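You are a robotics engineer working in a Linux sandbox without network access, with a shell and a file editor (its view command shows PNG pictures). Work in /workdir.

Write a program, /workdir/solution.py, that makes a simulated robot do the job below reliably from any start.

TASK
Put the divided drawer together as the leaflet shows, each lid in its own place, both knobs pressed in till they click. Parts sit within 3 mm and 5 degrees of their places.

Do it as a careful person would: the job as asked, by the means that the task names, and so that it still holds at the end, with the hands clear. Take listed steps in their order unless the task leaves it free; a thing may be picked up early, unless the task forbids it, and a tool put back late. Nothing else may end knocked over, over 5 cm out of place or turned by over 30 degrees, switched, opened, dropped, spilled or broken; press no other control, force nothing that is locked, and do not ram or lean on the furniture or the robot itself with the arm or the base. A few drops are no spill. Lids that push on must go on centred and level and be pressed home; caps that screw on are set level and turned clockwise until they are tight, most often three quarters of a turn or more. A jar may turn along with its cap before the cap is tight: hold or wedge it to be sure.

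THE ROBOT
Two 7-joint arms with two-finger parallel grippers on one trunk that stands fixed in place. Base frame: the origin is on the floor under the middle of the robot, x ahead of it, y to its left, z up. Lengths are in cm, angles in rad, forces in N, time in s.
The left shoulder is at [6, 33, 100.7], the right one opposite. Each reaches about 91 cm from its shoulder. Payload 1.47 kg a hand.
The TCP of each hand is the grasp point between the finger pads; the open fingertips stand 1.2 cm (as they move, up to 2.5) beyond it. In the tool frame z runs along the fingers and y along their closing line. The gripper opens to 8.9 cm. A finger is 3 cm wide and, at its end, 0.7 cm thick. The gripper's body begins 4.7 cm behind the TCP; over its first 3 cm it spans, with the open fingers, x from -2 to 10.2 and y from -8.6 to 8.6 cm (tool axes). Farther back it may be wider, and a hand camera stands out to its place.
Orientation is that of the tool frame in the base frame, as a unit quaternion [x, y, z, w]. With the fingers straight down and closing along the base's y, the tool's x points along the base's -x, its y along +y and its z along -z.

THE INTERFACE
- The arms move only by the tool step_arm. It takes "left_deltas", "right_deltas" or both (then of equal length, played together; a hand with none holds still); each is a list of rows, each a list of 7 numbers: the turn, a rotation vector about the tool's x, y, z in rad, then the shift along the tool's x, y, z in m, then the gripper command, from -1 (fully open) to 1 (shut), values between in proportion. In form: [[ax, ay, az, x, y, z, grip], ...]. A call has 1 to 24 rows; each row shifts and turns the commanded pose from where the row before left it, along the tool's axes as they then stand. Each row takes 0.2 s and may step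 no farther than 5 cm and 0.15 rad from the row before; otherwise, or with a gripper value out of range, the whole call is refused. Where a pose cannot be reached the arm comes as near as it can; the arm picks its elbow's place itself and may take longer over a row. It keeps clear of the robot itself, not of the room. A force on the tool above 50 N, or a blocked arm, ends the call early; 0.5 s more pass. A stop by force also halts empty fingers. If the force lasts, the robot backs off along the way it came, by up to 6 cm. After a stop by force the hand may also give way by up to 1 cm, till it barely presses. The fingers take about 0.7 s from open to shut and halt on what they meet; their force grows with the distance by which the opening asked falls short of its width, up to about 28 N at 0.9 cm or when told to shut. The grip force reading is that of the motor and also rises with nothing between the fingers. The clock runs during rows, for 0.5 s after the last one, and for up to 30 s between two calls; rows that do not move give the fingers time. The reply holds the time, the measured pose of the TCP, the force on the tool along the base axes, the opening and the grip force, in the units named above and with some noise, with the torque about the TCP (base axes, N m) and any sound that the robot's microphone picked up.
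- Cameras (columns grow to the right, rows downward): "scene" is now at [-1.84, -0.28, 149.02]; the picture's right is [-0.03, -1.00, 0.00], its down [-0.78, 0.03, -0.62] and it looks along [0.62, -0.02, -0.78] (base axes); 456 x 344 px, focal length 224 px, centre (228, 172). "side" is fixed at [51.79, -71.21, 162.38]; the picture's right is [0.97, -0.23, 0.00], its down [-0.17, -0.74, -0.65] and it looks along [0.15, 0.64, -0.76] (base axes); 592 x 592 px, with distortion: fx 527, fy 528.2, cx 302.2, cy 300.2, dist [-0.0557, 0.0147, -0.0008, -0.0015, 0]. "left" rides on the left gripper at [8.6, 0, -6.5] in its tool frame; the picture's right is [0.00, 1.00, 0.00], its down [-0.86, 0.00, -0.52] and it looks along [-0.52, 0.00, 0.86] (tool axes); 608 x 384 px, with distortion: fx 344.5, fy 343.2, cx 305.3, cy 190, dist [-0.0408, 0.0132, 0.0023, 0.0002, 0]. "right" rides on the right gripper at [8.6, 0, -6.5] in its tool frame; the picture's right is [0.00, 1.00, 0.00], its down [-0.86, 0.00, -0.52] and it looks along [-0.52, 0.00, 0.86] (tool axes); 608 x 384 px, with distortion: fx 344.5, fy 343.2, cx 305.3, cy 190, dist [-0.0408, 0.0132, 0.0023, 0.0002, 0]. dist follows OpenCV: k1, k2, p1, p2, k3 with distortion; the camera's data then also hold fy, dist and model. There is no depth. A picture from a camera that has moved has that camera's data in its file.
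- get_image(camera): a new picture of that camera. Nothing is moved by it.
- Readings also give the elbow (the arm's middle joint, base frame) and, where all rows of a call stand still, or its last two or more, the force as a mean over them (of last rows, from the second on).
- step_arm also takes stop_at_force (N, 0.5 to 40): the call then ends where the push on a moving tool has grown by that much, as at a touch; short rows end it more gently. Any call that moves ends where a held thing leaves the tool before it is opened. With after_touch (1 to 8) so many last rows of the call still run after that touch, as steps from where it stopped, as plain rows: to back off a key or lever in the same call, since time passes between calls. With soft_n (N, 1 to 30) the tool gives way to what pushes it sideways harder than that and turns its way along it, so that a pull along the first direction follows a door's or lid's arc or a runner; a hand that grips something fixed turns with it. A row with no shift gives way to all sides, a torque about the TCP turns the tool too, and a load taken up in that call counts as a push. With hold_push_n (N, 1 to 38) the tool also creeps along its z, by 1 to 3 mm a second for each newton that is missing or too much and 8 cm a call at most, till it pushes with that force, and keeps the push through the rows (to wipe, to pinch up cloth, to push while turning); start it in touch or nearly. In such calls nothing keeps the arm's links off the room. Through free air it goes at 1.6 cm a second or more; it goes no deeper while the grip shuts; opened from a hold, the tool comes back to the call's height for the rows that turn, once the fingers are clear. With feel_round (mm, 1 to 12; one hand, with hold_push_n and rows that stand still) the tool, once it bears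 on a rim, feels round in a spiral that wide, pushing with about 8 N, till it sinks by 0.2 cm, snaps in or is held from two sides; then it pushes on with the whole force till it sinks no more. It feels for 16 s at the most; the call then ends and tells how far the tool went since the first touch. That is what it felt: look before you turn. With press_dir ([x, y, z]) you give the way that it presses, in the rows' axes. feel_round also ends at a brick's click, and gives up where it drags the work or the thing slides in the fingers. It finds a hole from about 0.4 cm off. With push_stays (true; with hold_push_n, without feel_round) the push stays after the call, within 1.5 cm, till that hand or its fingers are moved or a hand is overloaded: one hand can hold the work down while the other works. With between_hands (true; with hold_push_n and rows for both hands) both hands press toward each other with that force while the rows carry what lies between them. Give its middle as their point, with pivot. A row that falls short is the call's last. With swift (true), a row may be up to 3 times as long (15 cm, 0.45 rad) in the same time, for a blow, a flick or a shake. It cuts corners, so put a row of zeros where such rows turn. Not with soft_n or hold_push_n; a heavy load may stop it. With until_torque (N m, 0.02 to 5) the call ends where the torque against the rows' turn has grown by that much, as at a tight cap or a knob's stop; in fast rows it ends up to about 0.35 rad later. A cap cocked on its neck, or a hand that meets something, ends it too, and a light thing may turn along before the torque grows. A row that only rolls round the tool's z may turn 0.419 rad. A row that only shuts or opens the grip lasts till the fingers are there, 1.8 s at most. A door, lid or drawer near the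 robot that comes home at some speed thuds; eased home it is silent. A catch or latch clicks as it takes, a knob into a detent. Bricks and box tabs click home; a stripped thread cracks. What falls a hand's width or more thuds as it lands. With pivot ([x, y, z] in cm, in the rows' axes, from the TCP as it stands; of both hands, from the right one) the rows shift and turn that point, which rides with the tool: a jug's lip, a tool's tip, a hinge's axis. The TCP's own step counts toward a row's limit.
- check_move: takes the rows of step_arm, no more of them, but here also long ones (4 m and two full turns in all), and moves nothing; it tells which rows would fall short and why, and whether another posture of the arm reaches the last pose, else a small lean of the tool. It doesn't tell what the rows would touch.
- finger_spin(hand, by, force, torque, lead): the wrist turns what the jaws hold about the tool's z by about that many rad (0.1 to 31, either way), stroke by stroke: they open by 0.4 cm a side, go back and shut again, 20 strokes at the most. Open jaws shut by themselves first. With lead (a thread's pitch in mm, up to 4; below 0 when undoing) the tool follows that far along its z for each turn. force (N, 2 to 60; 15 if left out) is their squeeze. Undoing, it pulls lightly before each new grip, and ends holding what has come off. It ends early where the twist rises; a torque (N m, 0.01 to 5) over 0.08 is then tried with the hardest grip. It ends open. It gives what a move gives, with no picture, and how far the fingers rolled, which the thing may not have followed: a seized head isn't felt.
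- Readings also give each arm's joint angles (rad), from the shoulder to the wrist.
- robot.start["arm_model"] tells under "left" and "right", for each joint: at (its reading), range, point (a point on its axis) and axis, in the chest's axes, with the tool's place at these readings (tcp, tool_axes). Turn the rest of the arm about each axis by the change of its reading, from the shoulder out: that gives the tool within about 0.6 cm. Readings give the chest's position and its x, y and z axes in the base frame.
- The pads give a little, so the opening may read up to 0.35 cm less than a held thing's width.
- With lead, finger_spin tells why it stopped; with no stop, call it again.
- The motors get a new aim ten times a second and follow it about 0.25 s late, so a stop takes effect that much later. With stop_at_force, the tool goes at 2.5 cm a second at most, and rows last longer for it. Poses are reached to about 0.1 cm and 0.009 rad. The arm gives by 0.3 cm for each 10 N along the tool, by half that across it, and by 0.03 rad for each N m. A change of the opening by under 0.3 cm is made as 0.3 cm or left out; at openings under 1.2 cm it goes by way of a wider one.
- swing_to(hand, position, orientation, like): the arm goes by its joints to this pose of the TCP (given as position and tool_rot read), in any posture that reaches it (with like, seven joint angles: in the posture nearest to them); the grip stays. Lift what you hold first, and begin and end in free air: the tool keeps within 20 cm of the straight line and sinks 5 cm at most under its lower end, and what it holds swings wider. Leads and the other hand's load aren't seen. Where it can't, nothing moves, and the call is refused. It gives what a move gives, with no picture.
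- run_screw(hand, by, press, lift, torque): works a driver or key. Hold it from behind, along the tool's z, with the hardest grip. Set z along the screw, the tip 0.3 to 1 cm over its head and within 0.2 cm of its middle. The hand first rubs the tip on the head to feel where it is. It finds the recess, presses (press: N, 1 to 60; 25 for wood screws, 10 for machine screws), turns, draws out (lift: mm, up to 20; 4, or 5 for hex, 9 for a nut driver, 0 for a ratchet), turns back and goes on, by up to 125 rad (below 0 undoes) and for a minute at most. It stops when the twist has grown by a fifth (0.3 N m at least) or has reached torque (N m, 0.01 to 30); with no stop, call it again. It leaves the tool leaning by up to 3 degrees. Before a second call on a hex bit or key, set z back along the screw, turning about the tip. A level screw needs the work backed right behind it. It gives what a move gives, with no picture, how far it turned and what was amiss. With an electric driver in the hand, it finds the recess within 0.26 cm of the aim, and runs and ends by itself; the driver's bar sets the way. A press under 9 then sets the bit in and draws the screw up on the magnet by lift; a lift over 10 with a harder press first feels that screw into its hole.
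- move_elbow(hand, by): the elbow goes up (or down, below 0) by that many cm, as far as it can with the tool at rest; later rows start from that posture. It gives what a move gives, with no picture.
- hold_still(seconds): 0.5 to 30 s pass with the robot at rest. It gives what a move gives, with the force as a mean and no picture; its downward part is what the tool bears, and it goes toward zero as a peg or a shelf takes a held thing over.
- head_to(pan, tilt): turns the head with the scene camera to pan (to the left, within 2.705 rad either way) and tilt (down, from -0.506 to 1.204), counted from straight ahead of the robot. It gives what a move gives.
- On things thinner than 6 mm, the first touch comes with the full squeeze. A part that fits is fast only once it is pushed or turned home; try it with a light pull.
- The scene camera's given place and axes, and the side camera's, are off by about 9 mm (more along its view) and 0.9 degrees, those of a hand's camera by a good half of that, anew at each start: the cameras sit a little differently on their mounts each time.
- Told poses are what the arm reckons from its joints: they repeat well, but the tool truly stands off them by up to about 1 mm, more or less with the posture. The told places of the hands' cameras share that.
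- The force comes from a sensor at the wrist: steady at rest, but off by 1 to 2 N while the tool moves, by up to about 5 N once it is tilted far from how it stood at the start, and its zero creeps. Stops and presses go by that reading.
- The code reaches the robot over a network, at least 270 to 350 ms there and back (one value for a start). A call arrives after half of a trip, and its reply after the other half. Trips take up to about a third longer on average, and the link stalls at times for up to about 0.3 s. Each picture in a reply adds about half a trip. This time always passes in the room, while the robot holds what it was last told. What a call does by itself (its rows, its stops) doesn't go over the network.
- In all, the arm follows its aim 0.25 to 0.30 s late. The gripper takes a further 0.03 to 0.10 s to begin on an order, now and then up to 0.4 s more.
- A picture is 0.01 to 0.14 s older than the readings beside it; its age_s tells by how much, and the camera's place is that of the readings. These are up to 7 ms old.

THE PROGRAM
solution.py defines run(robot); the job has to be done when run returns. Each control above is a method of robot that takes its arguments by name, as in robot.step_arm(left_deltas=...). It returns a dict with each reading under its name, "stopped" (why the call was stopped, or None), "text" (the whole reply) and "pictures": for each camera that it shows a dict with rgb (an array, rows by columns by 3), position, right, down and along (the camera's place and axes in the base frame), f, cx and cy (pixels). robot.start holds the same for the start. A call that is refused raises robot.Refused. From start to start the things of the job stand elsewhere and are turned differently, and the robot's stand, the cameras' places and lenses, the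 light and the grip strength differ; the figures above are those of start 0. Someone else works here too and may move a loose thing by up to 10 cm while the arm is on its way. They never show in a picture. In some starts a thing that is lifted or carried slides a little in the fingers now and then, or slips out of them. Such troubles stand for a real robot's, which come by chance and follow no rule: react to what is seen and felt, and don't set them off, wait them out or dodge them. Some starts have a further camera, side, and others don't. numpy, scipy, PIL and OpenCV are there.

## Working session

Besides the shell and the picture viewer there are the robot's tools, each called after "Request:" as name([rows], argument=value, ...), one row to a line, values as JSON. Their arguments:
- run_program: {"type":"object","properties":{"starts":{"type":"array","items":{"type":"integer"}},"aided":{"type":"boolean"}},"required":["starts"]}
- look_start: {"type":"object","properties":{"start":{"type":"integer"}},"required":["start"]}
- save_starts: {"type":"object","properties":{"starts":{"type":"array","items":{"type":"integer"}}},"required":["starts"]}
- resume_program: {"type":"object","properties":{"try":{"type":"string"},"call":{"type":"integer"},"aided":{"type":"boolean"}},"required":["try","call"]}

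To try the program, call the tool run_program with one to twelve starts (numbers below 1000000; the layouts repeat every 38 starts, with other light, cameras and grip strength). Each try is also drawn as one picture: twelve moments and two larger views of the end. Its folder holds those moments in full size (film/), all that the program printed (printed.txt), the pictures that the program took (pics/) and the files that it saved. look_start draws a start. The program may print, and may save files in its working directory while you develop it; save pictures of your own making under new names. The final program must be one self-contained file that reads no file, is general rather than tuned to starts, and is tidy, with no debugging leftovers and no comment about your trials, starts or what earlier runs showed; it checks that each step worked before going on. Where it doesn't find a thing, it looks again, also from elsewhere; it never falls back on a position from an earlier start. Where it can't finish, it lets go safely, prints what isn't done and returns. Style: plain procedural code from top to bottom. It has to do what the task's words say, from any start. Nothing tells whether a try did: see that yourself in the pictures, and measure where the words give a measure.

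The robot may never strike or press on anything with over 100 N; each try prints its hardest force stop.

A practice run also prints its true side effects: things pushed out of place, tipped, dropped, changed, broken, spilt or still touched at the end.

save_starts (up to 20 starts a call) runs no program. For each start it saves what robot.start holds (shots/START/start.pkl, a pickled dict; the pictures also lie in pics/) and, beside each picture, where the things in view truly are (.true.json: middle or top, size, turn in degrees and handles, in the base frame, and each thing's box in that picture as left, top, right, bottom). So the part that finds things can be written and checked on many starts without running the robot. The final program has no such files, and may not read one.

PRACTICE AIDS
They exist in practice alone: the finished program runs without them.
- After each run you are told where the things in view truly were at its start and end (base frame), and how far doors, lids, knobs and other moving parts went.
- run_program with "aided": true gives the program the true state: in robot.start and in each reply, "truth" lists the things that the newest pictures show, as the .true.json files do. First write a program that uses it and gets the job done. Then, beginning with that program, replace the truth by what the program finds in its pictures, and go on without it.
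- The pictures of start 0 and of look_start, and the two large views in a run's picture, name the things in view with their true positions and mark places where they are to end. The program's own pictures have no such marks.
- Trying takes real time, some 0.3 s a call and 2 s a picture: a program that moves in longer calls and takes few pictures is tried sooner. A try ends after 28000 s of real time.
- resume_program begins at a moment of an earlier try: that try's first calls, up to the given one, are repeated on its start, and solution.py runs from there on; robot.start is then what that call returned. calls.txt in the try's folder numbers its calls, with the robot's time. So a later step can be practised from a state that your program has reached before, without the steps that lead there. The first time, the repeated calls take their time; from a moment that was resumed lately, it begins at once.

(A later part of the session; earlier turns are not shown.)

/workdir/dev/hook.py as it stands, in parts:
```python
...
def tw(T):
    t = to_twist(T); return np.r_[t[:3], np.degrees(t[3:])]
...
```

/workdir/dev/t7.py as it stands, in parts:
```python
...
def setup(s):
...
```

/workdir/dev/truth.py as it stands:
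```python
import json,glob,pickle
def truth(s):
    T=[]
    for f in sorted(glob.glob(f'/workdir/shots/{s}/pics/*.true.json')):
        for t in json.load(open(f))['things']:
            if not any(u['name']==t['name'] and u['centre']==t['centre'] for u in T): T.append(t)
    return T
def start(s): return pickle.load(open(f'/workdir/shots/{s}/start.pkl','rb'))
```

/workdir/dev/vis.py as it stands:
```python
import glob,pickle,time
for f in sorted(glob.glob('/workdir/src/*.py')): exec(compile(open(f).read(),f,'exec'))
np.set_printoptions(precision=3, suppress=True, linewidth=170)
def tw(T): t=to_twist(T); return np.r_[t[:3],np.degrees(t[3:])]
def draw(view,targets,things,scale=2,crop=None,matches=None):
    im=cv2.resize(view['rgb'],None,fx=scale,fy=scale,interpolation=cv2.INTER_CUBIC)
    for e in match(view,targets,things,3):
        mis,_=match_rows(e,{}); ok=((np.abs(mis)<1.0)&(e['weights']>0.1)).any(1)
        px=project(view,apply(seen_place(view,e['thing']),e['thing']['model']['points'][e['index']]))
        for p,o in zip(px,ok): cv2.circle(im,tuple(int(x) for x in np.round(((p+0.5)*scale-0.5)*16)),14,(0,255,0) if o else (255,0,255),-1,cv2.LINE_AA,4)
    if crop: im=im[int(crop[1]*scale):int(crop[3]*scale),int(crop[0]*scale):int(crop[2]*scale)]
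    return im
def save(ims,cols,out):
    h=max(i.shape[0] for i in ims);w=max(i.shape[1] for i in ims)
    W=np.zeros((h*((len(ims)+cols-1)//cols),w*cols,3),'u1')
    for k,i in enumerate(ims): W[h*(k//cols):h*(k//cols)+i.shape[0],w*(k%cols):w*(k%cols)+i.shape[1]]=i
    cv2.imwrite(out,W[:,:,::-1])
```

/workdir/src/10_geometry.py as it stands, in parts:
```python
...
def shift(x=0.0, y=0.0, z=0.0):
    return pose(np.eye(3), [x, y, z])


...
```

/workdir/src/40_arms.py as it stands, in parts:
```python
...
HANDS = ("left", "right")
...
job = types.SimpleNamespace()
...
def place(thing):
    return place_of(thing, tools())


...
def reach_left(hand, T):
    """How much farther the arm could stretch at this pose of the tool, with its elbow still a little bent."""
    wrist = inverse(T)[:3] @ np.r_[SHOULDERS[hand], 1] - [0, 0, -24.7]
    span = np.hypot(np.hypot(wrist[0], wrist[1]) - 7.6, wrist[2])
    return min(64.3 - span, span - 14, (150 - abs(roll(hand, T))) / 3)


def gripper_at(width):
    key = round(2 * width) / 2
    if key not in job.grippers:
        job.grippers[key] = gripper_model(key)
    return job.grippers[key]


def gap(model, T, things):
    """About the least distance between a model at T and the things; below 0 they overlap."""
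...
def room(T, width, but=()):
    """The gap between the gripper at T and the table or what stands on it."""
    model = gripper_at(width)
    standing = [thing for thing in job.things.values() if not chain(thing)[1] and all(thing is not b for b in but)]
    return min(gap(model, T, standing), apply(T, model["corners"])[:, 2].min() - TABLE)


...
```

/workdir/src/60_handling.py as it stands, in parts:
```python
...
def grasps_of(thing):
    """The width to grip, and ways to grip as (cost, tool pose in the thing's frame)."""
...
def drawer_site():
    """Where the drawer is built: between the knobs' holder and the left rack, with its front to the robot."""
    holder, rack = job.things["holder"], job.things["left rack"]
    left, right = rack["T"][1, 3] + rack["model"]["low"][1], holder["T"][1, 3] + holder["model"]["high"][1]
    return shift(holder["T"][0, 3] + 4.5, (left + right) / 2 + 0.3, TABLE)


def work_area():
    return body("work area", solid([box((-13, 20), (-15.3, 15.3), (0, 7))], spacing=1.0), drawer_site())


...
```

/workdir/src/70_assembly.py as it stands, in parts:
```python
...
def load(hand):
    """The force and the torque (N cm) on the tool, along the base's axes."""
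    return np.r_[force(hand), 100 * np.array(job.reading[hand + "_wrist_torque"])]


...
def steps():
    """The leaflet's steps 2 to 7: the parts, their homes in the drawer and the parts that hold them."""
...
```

```bash
cd /workdir; cat src/40_arms.py dev/plan.py
```

```text
# ---------------------------------------------------------------- the arms

HANDS = ("left", "right")
SHOULDERS = dict(left=np.array([6, 33, 100.7]), right=np.array([6, -33, 100.7]))
POSTURE = [0.5, 0.1, -0.3, 1.7, 0, 1, 0]
STRAIGHT_ELBOW = 0.4
DOWN = turn(x=180)
OPEN = 8.86
CAMERA_LEAN = 31.15
TABLE = 74.0

job = types.SimpleNamespace()


class Setback(Exception):
    """A step went wrong; it may be tried again after a new look."""


def tool(hand):
    return pose(Rotation.from_quat(job.reading[hand + "_tool_rot"]).as_matrix(), job.reading[hand + "_position"])


def tools():
    return {hand: tool(hand) for hand in HANDS}


def opening(hand):
    return job.reading[hand + "_gripper_width"]


def force(hand):
    return np.array(job.reading.get(hand + "_mean force", job.reading[hand + "_ft_force"]))


def place(thing):
    return place_of(thing, tools())


def pointing(yaw=0.0, tilt=0.0):
    """The fingers point down, the camera stands toward `yaw`, and the tips swing toward it by `tilt`."""
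    return turn(z=yaw) @ turn(y=-tilt) @ DOWN


def bearing(hand, point):
    offset = np.asarray(point) - SHOULDERS[hand]
    return np.degrees(np.arctan2(offset[1], offset[0]))


def facing(T):
    """The yaw of a tool pose, as `pointing` counts it."""
    return heading(T @ turn(z=90)) + 90


def roll(hand, T):
    """About how far the last joint stands from the middle of its range, in degrees."""
    return wrap(facing(T) - bearing(hand, apply(T, [0, 0, -24.7])))


def reach_left(hand, T):
    """How much farther the arm could stretch at this pose of the tool, with its elbow still a little bent."""
    wrist = inverse(T)[:3] @ np.r_[SHOULDERS[hand], 1] - [0, 0, -24.7]
    span = np.hypot(np.hypot(wrist[0], wrist[1]) - 7.6, wrist[2])
    return min(64.3 - span, span - 14, (150 - abs(roll(hand, T))) / 3)


def gripper_at(width):
    key = round(2 * width) / 2
    if key not in job.grippers:
        job.grippers[key] = gripper_model(key)
    return job.grippers[key]


def gap(model, T, things):
    """About the least distance between a model at T and the things; below 0 they overlap."""
    least = 5.0
    for thing in things:
        other, relative = thing["model"], inverse(T) @ place(thing)
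        for a, b, M in ((model, other, relative), (other, model, inverse(relative))):
            points = apply(M, np.r_[b["corners"], b["points"][::2]])
            points = points[((points > a["low"] - least) & (points < a["high"] + least)).all(1)]
            if len(points):
                least = min(least, -depth_inside(a["faces"], points).max())
    return least


def room(T, width, but=()):
    """The gap between the gripper at T and the table or what stands on it."""
    model = gripper_at(width)
    standing = [thing for thing in job.things.values() if not chain(thing)[1] and all(thing is not b for b in but)]
    return min(gap(model, T, standing), apply(T, model["corners"])[:, 2].min() - TABLE)


def line(start, end, pace):
    count = int(np.ceil(max(distance(start, end) / pace, angle_between(start, end) / min(7.0, 6 * pace), 1e-6)))
    return [between(start, end, (k + 1) / count) for k in range(count)]


def play(hand, poses, rest=0, **options):
    """Leads the tool from where it is through the poses. Tells why it was stopped, if it was."""
    poses = [tool(hand)] + list(poses)
    twists = [to_twist(inverse(a) @ b) for a, b in zip(poses, poses[1:])] + [np.zeros(6)] * rest
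    rows = [[*map(float, twist[3:]), *map(float, twist[:3] / 100), job.grips[hand]] for twist in twists]
    for first in range(0, len(rows), 24):
        job.reading = job.robot.step_arm(**{hand + "_deltas": rows[first:first + 24]}, **options)
        if job.reading["stopped"]:
            return job.reading["stopped"]
    return None


def move(hand, *targets, pace=3.5, rest=0, **options):
    """Straight lines through the targets, `pace` cm a row."""
    starts = (tool(hand),) + targets
    return play(hand, [T for a, b in zip(starts, targets) for T in line(a, b, pace)], rest, **options)


def go(hand, *targets, **options):
    """A move through free air, which must arrive."""
    for _ in range(3):
        stopped = move(hand, *targets, **options)
        if stopped and (held_by(hand) or "left the tool" not in stopped):
            raise Setback(f"the {hand} arm was stopped: {stopped}")
        targets = targets if stopped else targets[-1:]
        if distance(tool(hand), targets[-1]) < 0.5 and angle_between(tool(hand), targets[-1]) < 1.5:
            return
    raise Setback(f"the {hand} arm does not get there")


def set_opening(hand, width):
    job.grips[hand] = float(np.clip(1 - 2 * width / OPEN, -1, 1))
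    play(hand, [], rest=1)


def held_by(hand):
    return next((thing for thing in job.things.values() if thing["parent"] == hand), None)


def free_hands():
    return [hand for hand in HANDS if not held_by(hand)]


def lowest(hand, T):
    """The height of the lowest point of the gripper and what it holds, with the tool at T."""
    corners, thing = gripper_at(opening(hand))["corners"], held_by(hand)
    if thing:
        corners = np.r_[corners, apply(thing["T"], thing["model"]["corners"])]
    return apply(T, corners)[:, 2].min()


def lifted(hand, T, height):
    """T raised until all hangs at least `height` over the table, and drawn in if the arm needs that."""
    T = shift(z=max(0, TABLE + height - lowest(hand, T))) @ T
    inward = (SHOULDERS[hand] - T[:3, 3]) * [1, 1, 0]
    for _ in range(12):
        if reach_left(hand, T) > 0.5 or np.linalg.norm(inward) < 45:
            break
        T = shift(*(inward / np.linalg.norm(inward))) @ T
    return T


def clear_of_leaflet(hand, poses):
    if "leaflet" not in job.things:
        return True
    leaflet, thing = [job.things["leaflet"]], held_by(hand)
    return all(gap(gripper_at(opening(hand)), T, leaflet) > 1 and (not thing or gap(thing["model"], T @ thing["T"], leaflet) > 1)
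               for a, b in zip(poses, poses[1:]) for T in line(a, b, 3.0))


def travel(hand, target, height=10.0, rest=2):
    """Goes up, over everything on the table, and down to the target; the other arm makes way."""
    other = HANDS[hand == "left"]
    if job.busy == other:
        park(other)
    job.busy = hand
    start, end = lifted(hand, tool(hand), height), lifted(hand, target, height)
    middle = between(start, end, 0.5)
    halfway = (roll(hand, start) + roll(hand, end)) / 2
    if abs(halfway - roll(hand, middle)) > 60:
        middle = pose(pointing(bearing(hand, middle[:3, 3]) + halfway)[:3, :3], middle[:3, 3])
    middle = lifted(hand, middle, height)
    for back in (0, 6, 12, 20):
        way = [start, shift(x=-back) @ middle, end]
        if clear_of_leaflet(hand, way):
            break
    way = [T for T in way if distance(T, tool(hand)) > 0.3 or angle_between(T, tool(hand)) > 2]
    if distance(end, target) < 1.5:
        return go(hand, *way, target, rest=rest)
    if way:
        go(hand, *way)
    go(hand, target, pace=1.2, rest=rest, stop_at_force=10)


def parking(hand):
    return shift(32, 1.3 * SHOULDERS[hand][1], 106) @ pointing()


def park(hand):
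    """Takes the arm out of the other one's way. A held part is kept over the table."""
    job.busy, bent = hand, job.reading[hand + "_joint angles"][3] > STRAIGHT_ELBOW
    if held_by(hand) and bent:
        x, y, _ = job.things[hand + " rack"]["T"][:3, 3]
        travel(hand, lifted(hand, shift(x - 9, y + SHOULDERS[hand][1] / 4, TABLE) @ pointing(), 10), rest=0)
    else:
        if bent:
            travel(hand, parking(hand), rest=0)
        unwind(hand)
    job.busy = None


def unwind(hand):
    """From any posture to the parking place, with the elbow up and the last joint in the middle of its range."""
    T = parking(hand)
    if tool(hand)[2, 3] < T[2, 3] - 1:
        move(hand, shift(z=T[2, 3] - tool(hand)[2, 3]) @ tool(hand))
    for _ in range(2):
        try:
            job.reading = job.robot.swing_to(hand=hand, position=T[:3, 3].tolist(), like=POSTURE,
                                             orientation=Rotation.from_matrix(T[:3, :3]).as_quat().tolist())
            return
        except job.robot.Refused:
            move(hand, pose(tool(hand)[:3, :3], T[:3, 3]))
    side = np.sign(job.reading[hand + "_joint angles"][6] * SHOULDERS[hand][1])
    go(hand, pose(pointing(90 * side)[:3, :3], T[:3, 3]), T)


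# ---------------------------------------------------------------- looking

def look(hand):
    """A picture from the hand's camera, made ready for fitting.

    The camera's pose is told more finely than the tool's, so the tool's is worked out from it.
    """
    picture = job.robot.get_image(camera=hand)["pictures"][hand]
    fingers = body("fingers", gripper_at(opening(hand))["fingers"], np.eye(4), hand)
    view = make_view(picture, job.mounts[hand], tools(), hand, [fingers])
    job.offsets[hand].append(to_twist(inverse(tool(hand) @ CAMERA_MOUNT) @ view["told"]))
    view["hands"][hand] = view["told"] @ inverse(CAMERA_MOUNT @ from_twist(np.mean(job.offsets[hand], 0)))
    return view


def viewpoint(hand, target, away, yaw=0.0, lean=0.0):
    """A tool pose whose camera looks down at the target from `away` cm, leaning toward the arm if need be.

    With `lean` above 0 the camera looks toward its own side, below 0 toward the fingers' side.
    """
    axis = apply(turn(z=bearing(hand, target)), [0, -1, 0])
    for extra in (0, 8, -8, 16, -16, 24, -24, 32, 40, 48):
        T = turn(*(extra * axis)) @ pointing(yaw, CAMERA_LEAN + lean)
        camera = T @ CAMERA_MOUNT
        T = shift(*(np.asarray(target) - away * camera[:3, 2] - camera[:3, 3])) @ T
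        if reach_left(hand, T) > 1 and room(T, opening(hand)) > 2:
            return T
    return None


def look_at(hand, target, away, yaw=0.0, lean=0.0):
    """A list of one view, or an empty list if the camera cannot get there."""
    T = viewpoint(hand, target, away, yaw, lean)
    if T is None:
        return []
    travel(hand, T)
    return [look(hand)]


def refine(views, targets, free, reaches=(6, 3, 2)):
    """Fits the free bodies; each view may be off by as much as the arm's readings are."""
    errors = [(view["error"], [0.02] * 3 + [0.04] * 3) for view in views[:-1]]
    return fit(views, targets, list(job.things.values()), list(free) + errors, reaches)


# top-down drawing of job.things
def topdown(extra=()):
    im=np.full((560,640,3),255,'u1'); site=drawer_site()
    P=lambda p:np.c_[320-(p[:,1]-site[1,3])*6, 470-(p[:,0]-site[0,3])*6].astype(np.int32)
    for t in job.things.values():
        for pc in t['model']['pieces']: cv2.polylines(im,[cv2.convexHull(P(apply(place(t),pc)))],True,(200,0,0) if t['name']=='bottom' else (0,0,0),1)
    for T in extra: cv2.polylines(im,[cv2.convexHull(P(apply(T,job.models['bottom']['corners'])))],True,(0,160,0),1)
    return im
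```

```bash
cd /workdir; cat > dev/t14.py <<'E'
exec(open('/workdir/dev/t7.py').read().split("if __name__")[0])
setup(7); site=drawer_site(); print(site[:3,3])
lid=job.things['cherry lid']; print(tw(lid['T']) if 'tw' in globals() else lid['T'])
print('gap work', gap(lid["model"], lid["T"], [work_area()]))
width,grasps=grasps_of(lid)
B=job.things['bottom']; B['T']=site; B['home']=np.eye(4)
for names,homes,hosts in list(steps())[:4]:
    t=job.things[names[0]]; t['T'],t['parent']=homes[0],B
opts=[]
for hand in HANDS:
    for cost,g in grasps:
        T=place(lid)@g
        sp=min(reach_left(hand,T),reach_left(hand,shift(z=3)@T))
        if sp>0: opts.append((round(cost,1),hand,round(sp,1),round(room(T,width+1.6,[lid]),2), {t['name']:round(gap(gripper_at(width+1.6),T,[t]),2) for t in job.things.values() if t is not lid and gap(gripper_at(width+1.6),T,[t])<0.5}))
for o in sorted(opts,key=lambda o:o[0])[:40]: print(o)
print(tw(job.things['leaflet']['T']))
E
python3 dev/t14.py; cat src/20_models.py
```

```text
[53.5    5.485 74.   ]
[77.   6.7 74.   0.   0.  78. ]
gap work 0.4755488065435074
(1.7, 'left', np.float64(0.4), np.float64(-0.66), {'leaflet': np.float64(-0.66)})
(2.0, 'left', np.float64(0.1), np.float64(-0.38), {'leaflet': np.float64(-0.38)})
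(2.0, 'left', np.float64(0.4), np.float64(-0.38), {'leaflet': np.float64(-0.38)})
(2.0, 'left', np.float64(0.1), np.float64(-2.02), {'leaflet': np.float64(-2.02)})
(3.0, 'left', np.float64(3.7), np.float64(-0.49), {'leaflet': np.float64(-0.49)})
(3.3, 'left', np.float64(0.7), np.float64(-0.56), {'leaflet': np.float64(-0.56)})
(3.3, 'left', np.float64(2.1), np.float64(-0.19), {'leaflet': np.float64(-0.19)})
(3.3, 'left', np.float64(3.2), np.float64(-0.32), {'leaflet': np.float64(-0.32)})
(3.3, 'left', np.float64(3.7), np.float64(-0.34), {'leaflet': np.float64(-0.34)})
(3.3, 'left', np.float64(3.1), np.float64(-0.94), {'leaflet': np.float64(-0.94)})
(3.3, 'left', np.float64(2.0), np.float64(-0.51), {'leaflet': np.float64(-0.51)})
(3.3, 'left', np.float64(0.5), np.float64(-0.53), {'leaflet': np.float64(-0.53)})
(4.3, 'left', np.float64(6.5), np.float64(-0.26), {'leaflet': np.float64(-0.26)})
(4.6, 'left', np.float64(2.4), np.float64(-0.63), {'leaflet': np.float64(-0.63)})
(4.6, 'left', np.float64(4.4), np.float64(-0.25), {'leaflet': np.float64(-0.25)})
(4.6, 'left', np.float64(5.8), np.float64(-0.32), {'leaflet': np.float64(-0.32)})
(4.6, 'left', np.float64(6.5), np.float64(-0.34), {'leaflet': np.float64(-0.34)})
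(4.6, 'left', np.float64(5.7), np.float64(-0.04), {'leaflet': np.float64(-0.04)})
(4.6, 'left', np.float64(4.2), np.float64(-0.24), {'leaflet': np.float64(-0.24)})
(4.6, 'left', np.float64(2.1), np.float64(-0.39), {'leaflet': np.float64(-0.39)})
(4.6, 'right', np.float64(0.8), np.float64(-0.24), {'leaflet': np.float64(-0.24)})
(4.6, 'right', np.float64(0.9), np.float64(-0.39), {'leaflet': np.float64(-0.39)})
(4.6, 'right', np.float64(0.4), np.float64(-0.39), {'leaflet': np.float64(-0.39)})
(5.7, 'left', np.float64(8.8), np.float64(-0.17), {'leaflet': np.float64(-0.17)})
(5.7, 'right', np.float64(0.0), np.float64(-0.17), {'leaflet': np.float64(-0.17)})
(6.0, 'left', np.float64(0.5), np.float64(-1.03), {'leaflet': np.float64(-1.03)})
(6.0, 'left', np.float64(3.7), np.float64(-0.71), {'leaflet': np.float64(-0.71)})
(6.0, 'left', np.float64(6.3), np.float64(-0.38), {'leaflet': np.float64(-0.38)})
(6.0, 'left', np.float64(8.0), np.float64(-0.32), {'leaflet': np.float64(-0.32)})
(6.0, 'left', np.float64(8.8), np.float64(-0.34), {'leaflet': np.float64(-0.34)})
(6.0, 'left', np.float64(7.9), np.float64(0.07), {'leaflet': np.float64(0.07)})
(6.0, 'left', np.float64(6.0), np.float64(-0.18), {'leaflet': np.float64(-0.18)})
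(6.0, 'left', np.float64(3.4), np.float64(-0.39), {'leaflet': np.float64(-0.39)})
(6.0, 'left', np.float64(0.1), np.float64(-0.39), {'leaflet': np.float64(-0.39)})
(6.0, 'right', np.float64(2.0), np.float64(0.07), {'leaflet': np.float64(0.07)})
(6.0, 'right', np.float64(3.1), np.float64(-0.18), {'leaflet': np.float64(-0.18)})
(6.0, 'right', np.float64(3.3), np.float64(-0.39), {'leaflet': np.float64(-0.39)})
(6.0, 'right', np.float64(2.6), np.float64(-0.39), {'leaflet': np.float64(-0.39)})
(6.0, 'right', np.float64(1.1), np.float64(-0.38), {'leaflet': np.float64(-0.38)})
(7.0, 'left', np.float64(10.5), np.float64(-0.19), {'leaflet': np.float64(-0.19)})
[ 79.  -11.5  76.3   0.    0.    3. ]
# ---------------------------------------------------------------- the parts
# A board's frame has x along it, y across it and z up from the middle of its foot. The drawer's
# frame is the bottom's: x from the front to the back, y to the left, z up from the table.

PITCH = 5.2
INNER_WIDTH, INNER_DEPTH = 25.4, 15.0
FLOOR, WALL_TOP, DIVIDER_HEIGHT = 1.0, 7.0, 4.0
WALL, FRONT_WALL, DIVIDER = 1.1, 1.8, 0.6
GROOVE, GROOVE_DEPTH = 0.7, 0.4
BOTTOM_HALF = (8.05, 13.15)
MIDDLE = -0.55
COLUMNS = PITCH * np.array([-1.5, -0.5, 0.5, 1.5])
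ROWS = PITCH * np.array([-0.5, 0.5])
TAIL_TOP = 6.1
HOLE_HEIGHT = 3.85
LID_HALF, LID_PLUG, LID_TOP, PEG_TOP, PEG = 2.55, 0.7, 1.1, 2.6, 1.3
KNOB, KNOB_END, KNOB_COLLAR, KNOB_TIP = 2.6, -0.7, 1.8, 3.0


def lands(start, end, cuts, width):
    """The stretches between cuts of the given width."""
    marks = [start] + [c + s * width / 2 for c in cuts for s in (-1, 1)] + [end]
    return list(zip(marks[::2], marks[1::2]))


def prism(outline, zs):
    return np.array([(x, y, z) for x, y in outline for z in zs], float)


def upright(outline, ys):
    return np.array([(x, y, z) for x, z in outline for y in ys], float)


def dovetail(root, length, neck, tip, z_full, z_end, chamfer=0.12):
    """A sliding tail whose end at z_end is chamfered; length is signed along x."""
    sign, up = np.sign(length), np.sign(z_end - z_full)
    full = [(root, -neck / 2), (root, neck / 2), (root + length, -tip / 2), (root + length, tip / 2)]
    small = [(x - sign * chamfer * (x != root), y - np.sign(y) * chamfer) for x, y in full]
    return [prism(full, (z_full, z_end - 0.3 * up)), np.r_[prism(full, [z_end - 0.3 * up]), prism(small, [z_end])]]


def bottom_model():
    x, y = BOTTOM_HALF
    tongue = np.r_[box((-x, x), (-y + 0.15, y - 0.15), (0.5, FLOOR)), box((-x, x), (-y, y), (0.6, FLOOR - 0.1))]
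    return solid([box((-x, x), (-y + 0.5, y - 0.5), (0, 0.5)), tongue])


def side_model(inward):
    """x counts from the middle of the drawer's inside; the grooves open toward y = inward."""
    front, rear, slot = -INNER_DEPTH / 2, 9.8, INNER_DEPTH / 2 + WALL / 2
    outer, face = -WALL / 2, WALL / 2
    deep, shallow, zs = face - 0.53, face - GROOVE_DEPTH, (FLOOR + 0.04, WALL_TOP)
    pieces = [box((front, rear), (outer, deep), (0, WALL_TOP)), box((front, rear), (deep, face), (0, 0.46)),
              prism([(slot + 0.5, deep), (slot + 0.34, face), (rear, face), (rear, deep)], zs),
              prism([(slot - 0.5, deep), (slot - 0.34, face), (ROWS[1] + GROOVE / 2, face),
                     (ROWS[1] + GROOVE / 2, deep)], zs)]
    pieces += [box(xs, (deep, face), zs) for xs in lands(front, rear, ROWS, GROOVE)[:2]]
    pieces += [box((x - GROOVE / 2, x + GROOVE / 2), (deep, shallow), zs) for x in ROWS]
    pieces += dovetail(front, -0.9, 0.6, 1.0, FLOOR, TAIL_TOP)
    return solid([piece * [1, inward, 1] for piece in pieces])


def back_model():
    half, zs, floor = INNER_WIDTH / 2 - 0.03, (0, WALL_TOP - FLOOR), WALL / 2 - GROOVE_DEPTH
    pieces = [box((-half, half), (-WALL / 2, floor), zs)]
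    pieces += [box(xs, (floor, WALL / 2), zs) for xs in lands(-half, half, COLUMNS, GROOVE)]
    for sign in (-1, 1):
        pieces += dovetail(sign * half, sign * 0.53, 0.6, 0.88, zs[1], 0)
    return solid(pieces)


def front_model():
    half, slot, face = 14.88, (INNER_WIDTH + WALL) / 2, FRONT_WALL / 2
    deep, floor, stop = face - 0.93, face - GROOVE_DEPTH, TAIL_TOP + 0.05
    inner = COLUMNS[-1] + GROOVE / 2
    pieces = [box((-half, half), (-face, deep), (0, WALL_TOP)), box((-inner, inner), (deep, floor), (0, WALL_TOP)),
              box((-inner, inner), (floor, face), (0, FLOOR))]
    pieces += [box(xs, (floor, face), (FLOOR, WALL_TOP)) for xs in lands(-half, half, COLUMNS, GROOVE)[1:-1]]
    for sign in (-1, 1):
        ends = [prism([(inner, deep), (inner, face), (slot - 0.35, face), (slot - 0.56, deep)], (0, stop)),
                prism([(half, deep), (half, face), (slot + 0.35, face), (slot + 0.56, deep)], (0, stop)),
                box((inner, half), (deep, face), (stop, WALL_TOP))]
        pieces += [piece * [sign, 1, 1] for piece in ends]
    return solid(pieces)


def divider_model(length, cuts, slots_up):
    c, top, middle, half = 0.15, DIVIDER_HEIGHT, DIVIDER_HEIGHT / 2 - 0.05, length / 2
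    outlines = [[(-half + c, 0), (half - c, 0), (half, c), (half, middle), (-half, middle), (-half, c)]]
    outlines += [[(a, middle), (b, middle), (b, top - c), (b - c, top), (a + c, top), (a, top - c)]
                 for a, b in lands(-half, half, cuts, GROOVE)]
    if not slots_up:
        outlines = [[(x, top - z) for x, z in outline] for outline in outlines]
    return solid([upright(outline, (-DIVIDER / 2, DIVIDER / 2)) for outline in outlines])


def round_piece(radii, zs):
    around = np.radians(np.arange(0, 360, 30))
    return np.array([(r * np.cos(a), r * np.sin(a), z) for r, z in zip(radii, zs) for a in around])


def lid_model():
    square = (-LID_HALF, LID_HALF)
    plug = np.r_[box((-2.0, 2.0), (-2.0, 2.0), [0]), box((-2.2, 2.2), (-2.2, 2.2), (0.25, LID_PLUG))]
    return solid([box(square, square, (LID_PLUG, LID_TOP))],
                 plain=[plug, round_piece((PEG / 2, PEG / 2), (LID_TOP, PEG_TOP))])


def rack_model(slots, half):
    """slots: (y, thickness) of the boards, which stand on the plate between blocks."""
    low, high = min(slots)[0] - 2.15, max(slots)[0] + 2.15
    marks = [low] + sorted(y + s * (t / 2 + 0.05) for y, t in slots for s in (-1, 1)) + [high]
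    blocks = [box((s * (half - 1.8), s * half), ys, (0.4, 2.0)) for s in (-1, 1) for ys in zip(marks[::2], marks[1::2])]
    return solid([box((-half, half), (low, high), (0, 0.4))] + blocks)


def knob_model():
    """Turned about x, which points along the peg from the middle of the head. It is seen by its silhouette."""
    profile = np.array([(KNOB_END, 0.9), (-0.58, 1.15), (-0.35, KNOB / 2), (0.37, KNOB / 2), (0.93, 0.72), (1.15, 0.68),
                        (KNOB_COLLAR, 0.88), (KNOB_COLLAR + 0.01, 0.39), (KNOB_TIP - 0.2, 0.39), (KNOB_TIP, 0.27)])
    pairs = list(zip(profile, profile[1:]))
    model = solid([], plain=[apply(turn(y=90), round_piece((a[1], b[1]), (a[0], b[0]))) for a, b in pairs])
    ring = np.radians(np.arange(0, 360, 5))
    ring = np.c_[np.ones(len(ring)), np.cos(ring), np.sin(ring)]
    rings = [(a + share * (b - a), (b - a) / np.linalg.norm(b - a)) for a, b in pairs for share in (0.15, 0.5, 0.85)]
    model["points"] = np.vstack([ring * [x, r, r] for (x, r), _ in rings])
    model["normals"] = np.vstack([ring * [-dr, dx, dx] for _, (dx, dr) in rings])
    model["edges"] = np.arange(len(model["points"])) // (3 * len(ring))
    return model


def holder_model():
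    return solid([box((0, 1.85), (-4.52, 4.52), (0, 4.65)), box((1.85, 3.52), (-4.52, 4.52), (0, 0.9))])


def leaflet_model():
    return solid([apply(turn(y=30), box((0, 0.05), (-21, 21), (0, 29.7)))], plain=[box((0.3, 17), (-21, 21), (-3, 0))])


def fingertip(opening):
    """How far the fingertips stand beyond the TCP."""
    return np.sqrt(5.5 ** 2 - (opening / 2 - 0.9) ** 2) - 3.0


def gripper_model(opening):
    """In the tool's frame. Its points cover the surface, to measure the room around it."""
    tip, y = fingertip(opening), opening / 2
    pad = np.r_[box((-1.55, 1.55), (y, y + 0.75), [tip]), box((-1.55, 1.55), (y, y + 1.3), [tip - 3.7])]
    knuckle = np.r_[box((-2, 2), (y + 0.1, y + 1.6), [tip - 3.7]), box((-2, 2), (y + 0.1, y + 3.6), [tip - 6]),
                    box((-2, 2), (0, y + 4.1), [-7.5])]
    trunk = [box((-4, 4), (-6.5, 6.5), (-16, -7.5)), box((4, 10.4), (-4.8, 4.8), (-12, -4.7)),
             box((-5.5, 5.5), (-5.5, 5.5), (-30, -16))]
    fingers = [piece * [1, sign, 1] for piece in (pad, knuckle) for sign in (-1, 1)]
    model = solid([], plain=fingers + trunk)
    model["fingers"] = solid([], plain=[piece + [0.15, 0, 0.1] for piece in fingers])
    model["points"] = np.unique([a + share * (b - a) for piece in model["pieces"]
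                                 for a, b in itertools.combinations(piece, 2) for share in (0, 0.5, 1)], axis=0)
    return model
```

```bash
cd /workdir; ls shots/7 shots/7/pics; cat src/50_survey.py; python3 - <<'E'
import pickle,numpy as np
L=pickle.load(open('/workdir/dev/leaf.pkl','rb'))
print(np.round(L[7],2))
E
```

```text
shots/7:
pics
start.pkl

shots/7/pics:
000_left.json
000_left.png
000_left.true.json
000_right.json
000_right.png
000_right.true.json
000_scene.json
000_scene.png
000_scene.true.json
000_side.json
000_side.png
000_side.true.json
# ---------------------------------------------------------------- finding things

RACKS = dict(left=(6.9, [("left side", -9.5, 0), ("long divider 1", -5, 0), ("long divider 2", -0.5, 0),
                         ("back", 4, 180), ("front", 9, 0)]),
             right=(6.05, [("right side", 9, 0)] + [(f"short divider {k + 1}", 4.5 - 4.5 * k, 0) for k in range(4)]))
RACK_FLOOR = 0.6
KNOBS = ("left knob", "right knob")
LID_COLOURS = {"walnut lid": (0.45, 0.7), "maple lid": (0.05, 1.7), "cherry lid": (1.4, 1.0)}
ON_TABLE = [1.0, 1.0, 0.03, 0.1, 0.1, 5.0]


def make_models():
    models = {"bottom": bottom_model(), "left side": side_model(-1), "right side": side_model(1),
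              "back": back_model(), "front": front_model(), "lid": lid_model(), "knob": knob_model(),
              "long divider": divider_model(26.1, COLUMNS, True), "short divider": divider_model(15.7, ROWS, False),
              "holder": holder_model(), "leaflet": leaflet_model()}
    models["lid"]["main"] = models["holder"]["main"] = 1
    return models


def model_for(name):
    return next(model for kind, model in job.models.items() if kind in name)


def add(name, T, parent=None, model=None):
    job.things[name] = body(name, model or model_for(name), T, parent)
    return job.things[name]


def riders(thing):
    return [other for other in job.things.values() if other["parent"] is thing]


def others(*things):
    return [other for other in job.things.values() if all(other is not thing for thing in things)]


def thickness(model):
    return model["high"][1] - model["low"][1]


def rack_outlines(boards):
    return [(points, tangents, inside[:1]) for points, tangents, inside in
            (face_outline(board["model"], board["T"], 7) for board in boards)]


def find_rack(hand):
    """Finds the rack on the hand's side by the tops of its boards, in a view that shows them whole."""
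    half, slots = RACKS[hand]
    rack = add(hand + " rack", np.eye(4), model=rack_model([(y, thickness(model_for(name))) for name, y, _ in slots], half))
    boards = [add(name, shift(0, y, RACK_FLOOR) @ turn(z=yaw), rack) for name, y, yaw in slots]
    for x, y in ((60, 32), (72, 32), (45, 32), (62, 50), (62, 15)):
        target = np.array([x, np.sign(SHOULDERS[hand][1]) * y, TABLE])
        for _ in range(3):
            rack["T"] = np.eye(4)
            spots = np.vstack([around(target, 26, TABLE + error, 0.3) for error in (-1.3, 0, 1.3)])
            found = [(view, *best) for view in look_at(hand, target, 46, lean=4)
                     for best in search(view, rack_outlines(boards), spots, np.arange(-6, 7, 1.5))]
            note("rack", hand, target, *[(f[1], tw(f[2])) for f in found])
            if not found or found[0][1] < 0.6:
                break
            view, score, rack["T"] = found[0]
            if (np.abs(rack["T"][:2, 3] - target[:2]) < [4, 10]).all() and score > 0.7:
                refine([view], boards, [(rack, [1, 1, 1, 0.5, 0.5, 2])], (5, 3))
                note("  fitted", tw(rack["T"]), [board["support"] for board in boards])
                return
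            target = np.r_[rack["T"][:2, 3], TABLE]
    raise Setback(f"the {hand} rack was not found")


def find_leaflet():
    """The leaflet stands behind the racks, where the arms have to keep clear of it."""
    middle = np.mean([job.things[hand + " rack"]["T"][:3, 3] for hand in HANDS], 0)
    model = job.models["leaflet"]
    if job.busy:
        park(job.busy)
    outline = (model["points"][::12], model["tangents"][::12], np.zeros((0, 3)))
    spots = grid(middle[0] + np.array([6, 32]), middle[1] + np.array([-22, 22]), TABLE, 0.5)
    for pan, tilt in ((0, 0.75), (0.15, 0.6), (-0.15, 0.85)):
        job.reading = job.robot.head_to(pan=pan, tilt=tilt)
        picture = job.robot.get_image(camera="scene")["pictures"]["scene"]
        view = make_view(picture, body("mount", None, np.eye(4)), tools())
        for _, T in search(view, [outline], spots, np.arange(-24, 25, 3), count=3):
            leaflet = body("leaflet", model, T)
            fit([view], [leaflet], [leaflet], [(leaflet, [1, 1, 1, 0.5, 0.5, 2])], (4, 3))
            note("leaflet", _, tw(leaflet["T"]), leaflet["support"])
            if leaflet["support"] > 0.5:
                add("leaflet", leaflet["T"])
                return
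    raise Setback("the leaflet was not found")


def calibrate_with(hand, views, view):
    """Adds a view of the hand's rack to those that its camera's mount is fitted to, if it agrees with them."""
    mount, rack = job.mounts[hand], job.things[hand + " rack"]
    boards, tries = riders(rack), []
    spots, yaws = around(rack["T"][:3, 3], 2.4, rack["T"][2, 3], 0.12), heading(rack["T"]) + np.arange(-1.5, 2, 1)
    for _, T in [(0, rack["T"])] + search(view, rack_outlines(boards), spots, yaws, count=4, apart=0.4):
        view["error"]["T"] = inverse(view["told"]) @ rack["T"] @ inverse(T) @ view["told"]
        fit([view], boards, boards, [(view["error"], [1.0] * 6)], (6, 4, 3))
        tries.append((np.mean([board["support"] for board in boards]), view["error"]["T"]))
    view["support"], view["error"]["T"] = max(tries, key=lambda entry: entry[0])
    note("cal", hand, [t[0] for t in tries], tw(view["error"]["T"]))
    if view["support"] > max([0.6] + [0.82 * other["support"] for other in views]):
        views.append(view)
        rack["rest"] = shift(*rack["T"][:2, 3], TABLE) @ turn(z=heading(rack["T"]))
        free = [(mount, [0.5] * 6), (rack, [2, 2, 0.05, 0.05, 0.05, 2])]
        fit(views, boards, boards, free + [(view["error"], [0.03] * 6) for view in views], (3, 2))


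def calibrate(hand):
    """Finds how the camera truly sits on the hand, from views of its rack from several sides."""
    target, views = apply(job.things[hand + " rack"]["T"], [0, 0, 3]), []
    for away, yaw, lean, aside in ((30, 0, 0, 0), (28, 75, -15, 0), (26, 0, -20, 12), (27, -75, -15, 0), (27, 10, 15, -12),
                                   (28, -10, 5, 12), (26, 45, -5, -4), (32, -20, -10, 0)):
        for view in look_at(hand, target + [0, aside, 0], away, bearing(hand, target) + yaw, lean):
            calibrate_with(hand, views, view)
        if len(views) == 6:
            break
    note("mount", hand, tw(job.mounts[hand]["T"]), job.mounts[hand]["spread"], tw(job.things[hand + " rack"]["T"]))
    note("  errors", np.abs([tw(view["error"]["T"]) for view in views]).max(0))
    if len(views) < 3:
        raise Setback(f"the {hand} camera could not be calibrated")
    del job.mounts[hand]["rest"]


def surroundings(view, thing):
    """The pixels of a ring on the table round the thing, as far as they are in sight."""
    low, high = thing["model"]["low"] - 1.5, thing["model"]["high"] + 1.5
    ring = grid((low[0], high[0]), (low[1], high[1]), 0, 0.4)
    ring = ring[((ring[:, :2] < low[:2] + 0.7) | (ring[:, :2] > high[:2] - 0.7)).any(1)]
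    pixels = pixels_of(view, apply(thing["T"], ring))
    return pixels[sample(1 - covered_mask(view, others(thing)), pixels) > 0.5]


def lid_colour(view, lid, mat):
    """How red and how light the lid is against the mat's pixels."""
    plate = pixels_of(view, apply(lid["T"], box((-1.8, 1.8), (-1.8, 0, 1.8), [LID_TOP])))
    red, green, _ = np.median(sample(view["rgb"], plate), 0) / np.median(sample(view["rgb"], mat), 0)
    return np.array([2.5 * (red - green), green])


def spot_things(view, kind, centre, radius, but=None):
    """Things of a kind that lie on the mat near `centre`, besides those already known; the best first."""
    model, found = model_for(kind), []
    yaws = dict(lid=np.arange(0, 90, 7.5), bottom=np.arange(-90, 90, 2.0), holder=np.arange(-6, 7, 3.0))[kind]
    spots = around(centre, radius, TABLE, 0.25)
    for score, T in search(view, [face_outline(model)], spots, yaws, others(but), 4 if kind == "lid" else 2):
        thing = body(kind, model, T)
        if score > 0.55:
            fit([view], [thing], [thing] + others(but), [(thing, ON_TABLE)], (5, 3, 2))
            ring = surroundings(view, thing)
            mat = ring[sample(wood_mask(view), ring) < 0.5] if len(ring) else ring
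            note("spot", kind, round(score, 2), tw(thing["T"]), round(thing["support"], 2), thing["seen"], len(mat), len(ring))
            bare = 0.2 if kind != "lid" and thing["support"] > 0.8 else 0.65
            if score > 0.7 and thing["support"] > 0.6 and len(mat) > bare * len(ring) + 10:
                thing["colour"] = lid_colour(view, thing, mat)
                found.append(thing)
    return found


def spot_loose(view, centre, radius):
    """Adds the bottom, the knobs' holder and the lids that the view shows and that are not yet known."""
    for kind in ("bottom", "holder"):
        if kind not in job.things:
            job.things.update({kind: thing for thing in spot_things(view, kind, centre, radius)[:1]})
    for lid in spot_things(view, "lid", centre, radius) if len(lids()) < 3 else []:
        job.things[f"lid {len(lids())}"] = lid


def lids():
    return [thing for name, thing in job.things.items() if "lid" in name]


def name_lids():
    """Gives the three woods to the lids that match them best."""
    found = [job.things.pop(name) for name in list(job.things) if "lid" in name]
    note("colours", *[lid["colour"] for lid in found])
    best = min(itertools.permutations(found, 3), key=lambda order: sum(
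        np.sum((lid["colour"] - colour) ** 2) for lid, colour in zip(order, LID_COLOURS.values())))
    for lid, name in zip(best, LID_COLOURS):
        lid["name"], job.things[name] = name, lid


def nearer_hand(point):
    return min(HANDS, key=lambda hand: np.linalg.norm(np.asarray(point) - SHOULDERS[hand]) + 20 * bool(held_by(hand)))


def table_views():
    """Looks over the table, a part at a time: yields each view and the point that it is aimed at."""
    left, right = (job.things[hand + " rack"]["T"][:3, 3] for hand in HANDS)
    middle = (left + right) / 2
    targets = [right + [-10, 0, 0], right + [2, -18, 0], right + [2, 16, 0], middle + [-2, 0, 0], middle + [-12, 8, 0],
               middle + [10, 6, 0], left + [-12, 0, 0], left + [0, 16, 0], right + [14, 0, 0]]
    for away, yaw in ((42, 0), (34, 50)):
        for target in targets:
            hand = nearer_hand(target)
            for view in look_at(hand, target, away, yaw):
                yield view, target


def find_loose_parts():
    for view, target in table_views():
        spot_loose(view, target, 22)
        if "bottom" in job.things and "holder" in job.things and len(lids()) >= 3:
            for name, y in zip(KNOBS, (2.6, -2.6)):
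                add(name, shift(-1.94, y, 2.74) @ turn(y=-6), job.things["holder"])
            return name_lids()
    raise Setback("the bottom, the knobs' holder or a lid was not found")


[[ 1.00e+00 -5.00e-02  0.00e+00  8.05e+01]
 [ 5.00e-02  1.00e+00  0.00e+00 -1.15e+01]
 [ 0.00e+00  0.00e+00  1.00e+00  7.40e+01]
 [ 0.00e+00  0.00e+00  0.00e+00  1.00e+00]]
```

View /workdir/shots/7/pics/000_side.png

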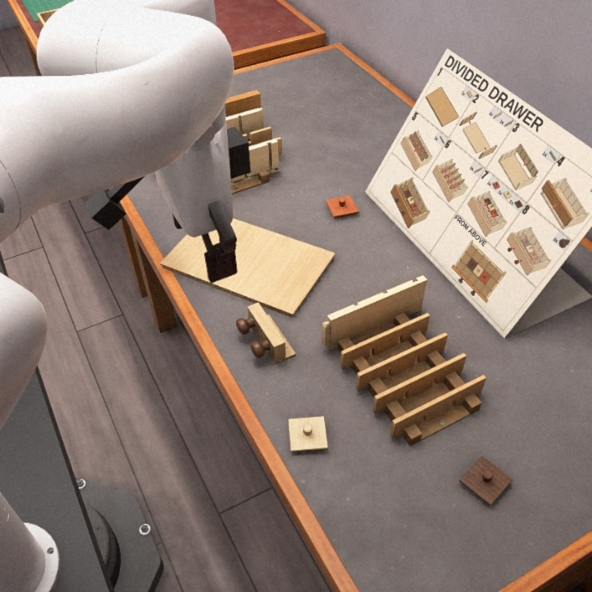

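```bash
cd /workdir; cat shots/7/pics/000_side.json; python3 - <<'E'
import json,numpy as np
c=json.load(open('/workdir/shots/7/pics/000_side.json'))
for px in ((366,193),(507,337),(343,205),(447,49)):
    d=np.array(c['along'])+np.array(c['right'])*(px[0]-c['cx'])/c['f']+np.array(c['down'])*(px[1]-c['cy'])/c['f']
    p=np.array(c['position'])
    print(px,[np.round(p+d*(z-p[2])/d[2],1) for z in (74,75.1,76.3)])
E
grep -h "leaflet" runs/024*/log.txt | head -20; ls runs | tail -14; cat dev/off.py
```

```text
{"position": [24.09, -75.46, 153.84], "right": [0.8809, -0.4732, 0.0], "down": [-0.3437, -0.6398, -0.6875], "along": [0.3253, 0.6056, -0.7262], "f": 651.9, "cx": 302.2, "cy": 300.2, "fy": 653.3, "dist": [-0.0557, 0.0147, -0.0008, -0.0015, 0], "model": "radial", "age_s": 0.098}(366, 193) [array([85. , 11.1, 74. ]), array([84.2,  9.9, 75.1]), array([83.3,  8.6, 76.3])]
(507, 337) [array([ 84.9, -31.5,  74. ]), array([ 84.1, -32.1,  75.1]), array([ 83.1, -32.8,  76.3])]
(343, 205) [array([79. ,  9.9, 74. ]), array([78.3,  8.8, 75.1]), array([77.4,  7.5, 76.3])]
(447, 49) [array([137.2,  53.8,  74. ]), array([135.6,  52.1,  75.1]), array([133.9,  50.1,  76.3])]
[17] leaflet 0.972 [80.032 -1.133 75.028  0.143  0.206  1.96 ] 0.979
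[17] leaflet 0.949 [85.184 24.175 76.469 -0.084 -0.194 -1.453] 0.982
[16] leaflet 0.941 [94.269 -2.532 75.354  0.307 -0.107  6.865] 0.985
[23] leaflet 0.957 [91.818 10.332 75.645  0.12  -0.099  1.721] 0.991
[17] leaflet 0.932 [93.134  6.654 76.197  0.192 -0.267 -6.319] 0.992
[15] leaflet 0.995 [80.356 13.138 75.428 -0.535  0.069 -6.936] 0.982
[18] leaflet 1.0 [93.191 -4.582 75.097  0.134 -0.035  9.584] 0.992
[18] leaflet 0.972 [91.217 10.241 75.196  0.175 -0.049  4.101] 0.972
[18] leaflet 0.97 [63.124 -4.179 75.26  -0.109  0.31  -2.194] 0.957
[18] leaflet 1.0 [90.884  3.654 74.634  0.15   0.018 -0.707] 0.979
023_start50
023_start54
024_start106
024_start110
024_start112
024_start76
024_start81
024_start84
024_start85
024_start89
024_start92
024_start95
024_start96
024_start98
import sys,glob,json,pickle,time
from PIL import Image
exec(open('/workdir/dev/vis.py').read())
exec(open('/workdir/dev/hook.py').read().replace("pickle.dump(dict(hand","(dict(hand"))
DEV['out']=sys.stdout
class R_: start={}; Refused=Exception
begin(R_())
def rundir(run): return glob.glob(f'/workdir/runs/{run}*')[0]
def views_in(run): return sorted(int(f.split('view')[-1][:-4]) for f in glob.glob(rundir(run)+'/view*.pkl'))
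def set_hands(hands,op=None):
    r=dict(job.reading)
    for h,T in hands.items():
        r[h+'_position']=T[:3,3]; r[h+'_tool_rot']=Rotation.from_matrix(T[:3,:3]).as_quat(); r[h+'_gripper_width']=8.88
    if op: r[op[0]+'_gripper_width']=op[1]
    job.reading=r
def load_view(run,n,state=False):
    d=pickle.load(open(rundir(run)+f'/view{n:03d}.pkl','rb')); h=d['hand']
    f=[g[:-5] for g in sorted(glob.glob(rundir(run)+f'/pics/*_{h}.json')) if np.abs(np.array(json.load(open(g))['position'])-d['told'][:3,3]).max()<1e-3]
    f=f[min(len(f)-1,sum(1 for m in views_in(run) if m<n and len(f)>1 and np.abs(pickle.load(open(rundir(run)+f'/view{m:03d}.pkl','rb'))['told'][:3,3]-d['told'][:3,3]).max()<1e-3))]
    pic=json.load(open(f+'.json')); pic['rgb']=np.array(Image.open(f+'.png').convert('RGB'))
    set_hands(d['hands'],(h,d['opening']))
    if state:
        job.things={}; job.mounts[h]['T']=d['mount']
        for name,(T,p) in d['things'].items():
            m=None
            if 'rack' in name:
                half,slots=RACKS[name.split()[0]]; m=rack_model([(y,thickness(model_for(k))) for k,y,_ in slots],half)
            add(name,T,p,m)
        for t in job.things.values():
            if t['parent'] and t['parent'] not in HANDS: t['parent']=job.things[t['parent']]
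    v=make_view(pic,job.mounts[h],d['hands'],h,[body('fingers',gripper_at(d['opening'])['fingers'],np.eye(4),h)])
    v['hands']=d['hands']
    if state and 'error' in d: v['error']['T']=d['error']
    return v
def overlay(run,ns,cols=2,scale=1.2,out='/workdir/v/a.png'):
    ims=[]
    for n in ns:
        v=load_view(run,n,True); T=list(job.things.values()); im=draw(v,T,T,scale); cv2.putText(im,str(n),(4,16),0,.6,(255,255,0),2); ims.append(im)
    save(ims,cols,out)
```

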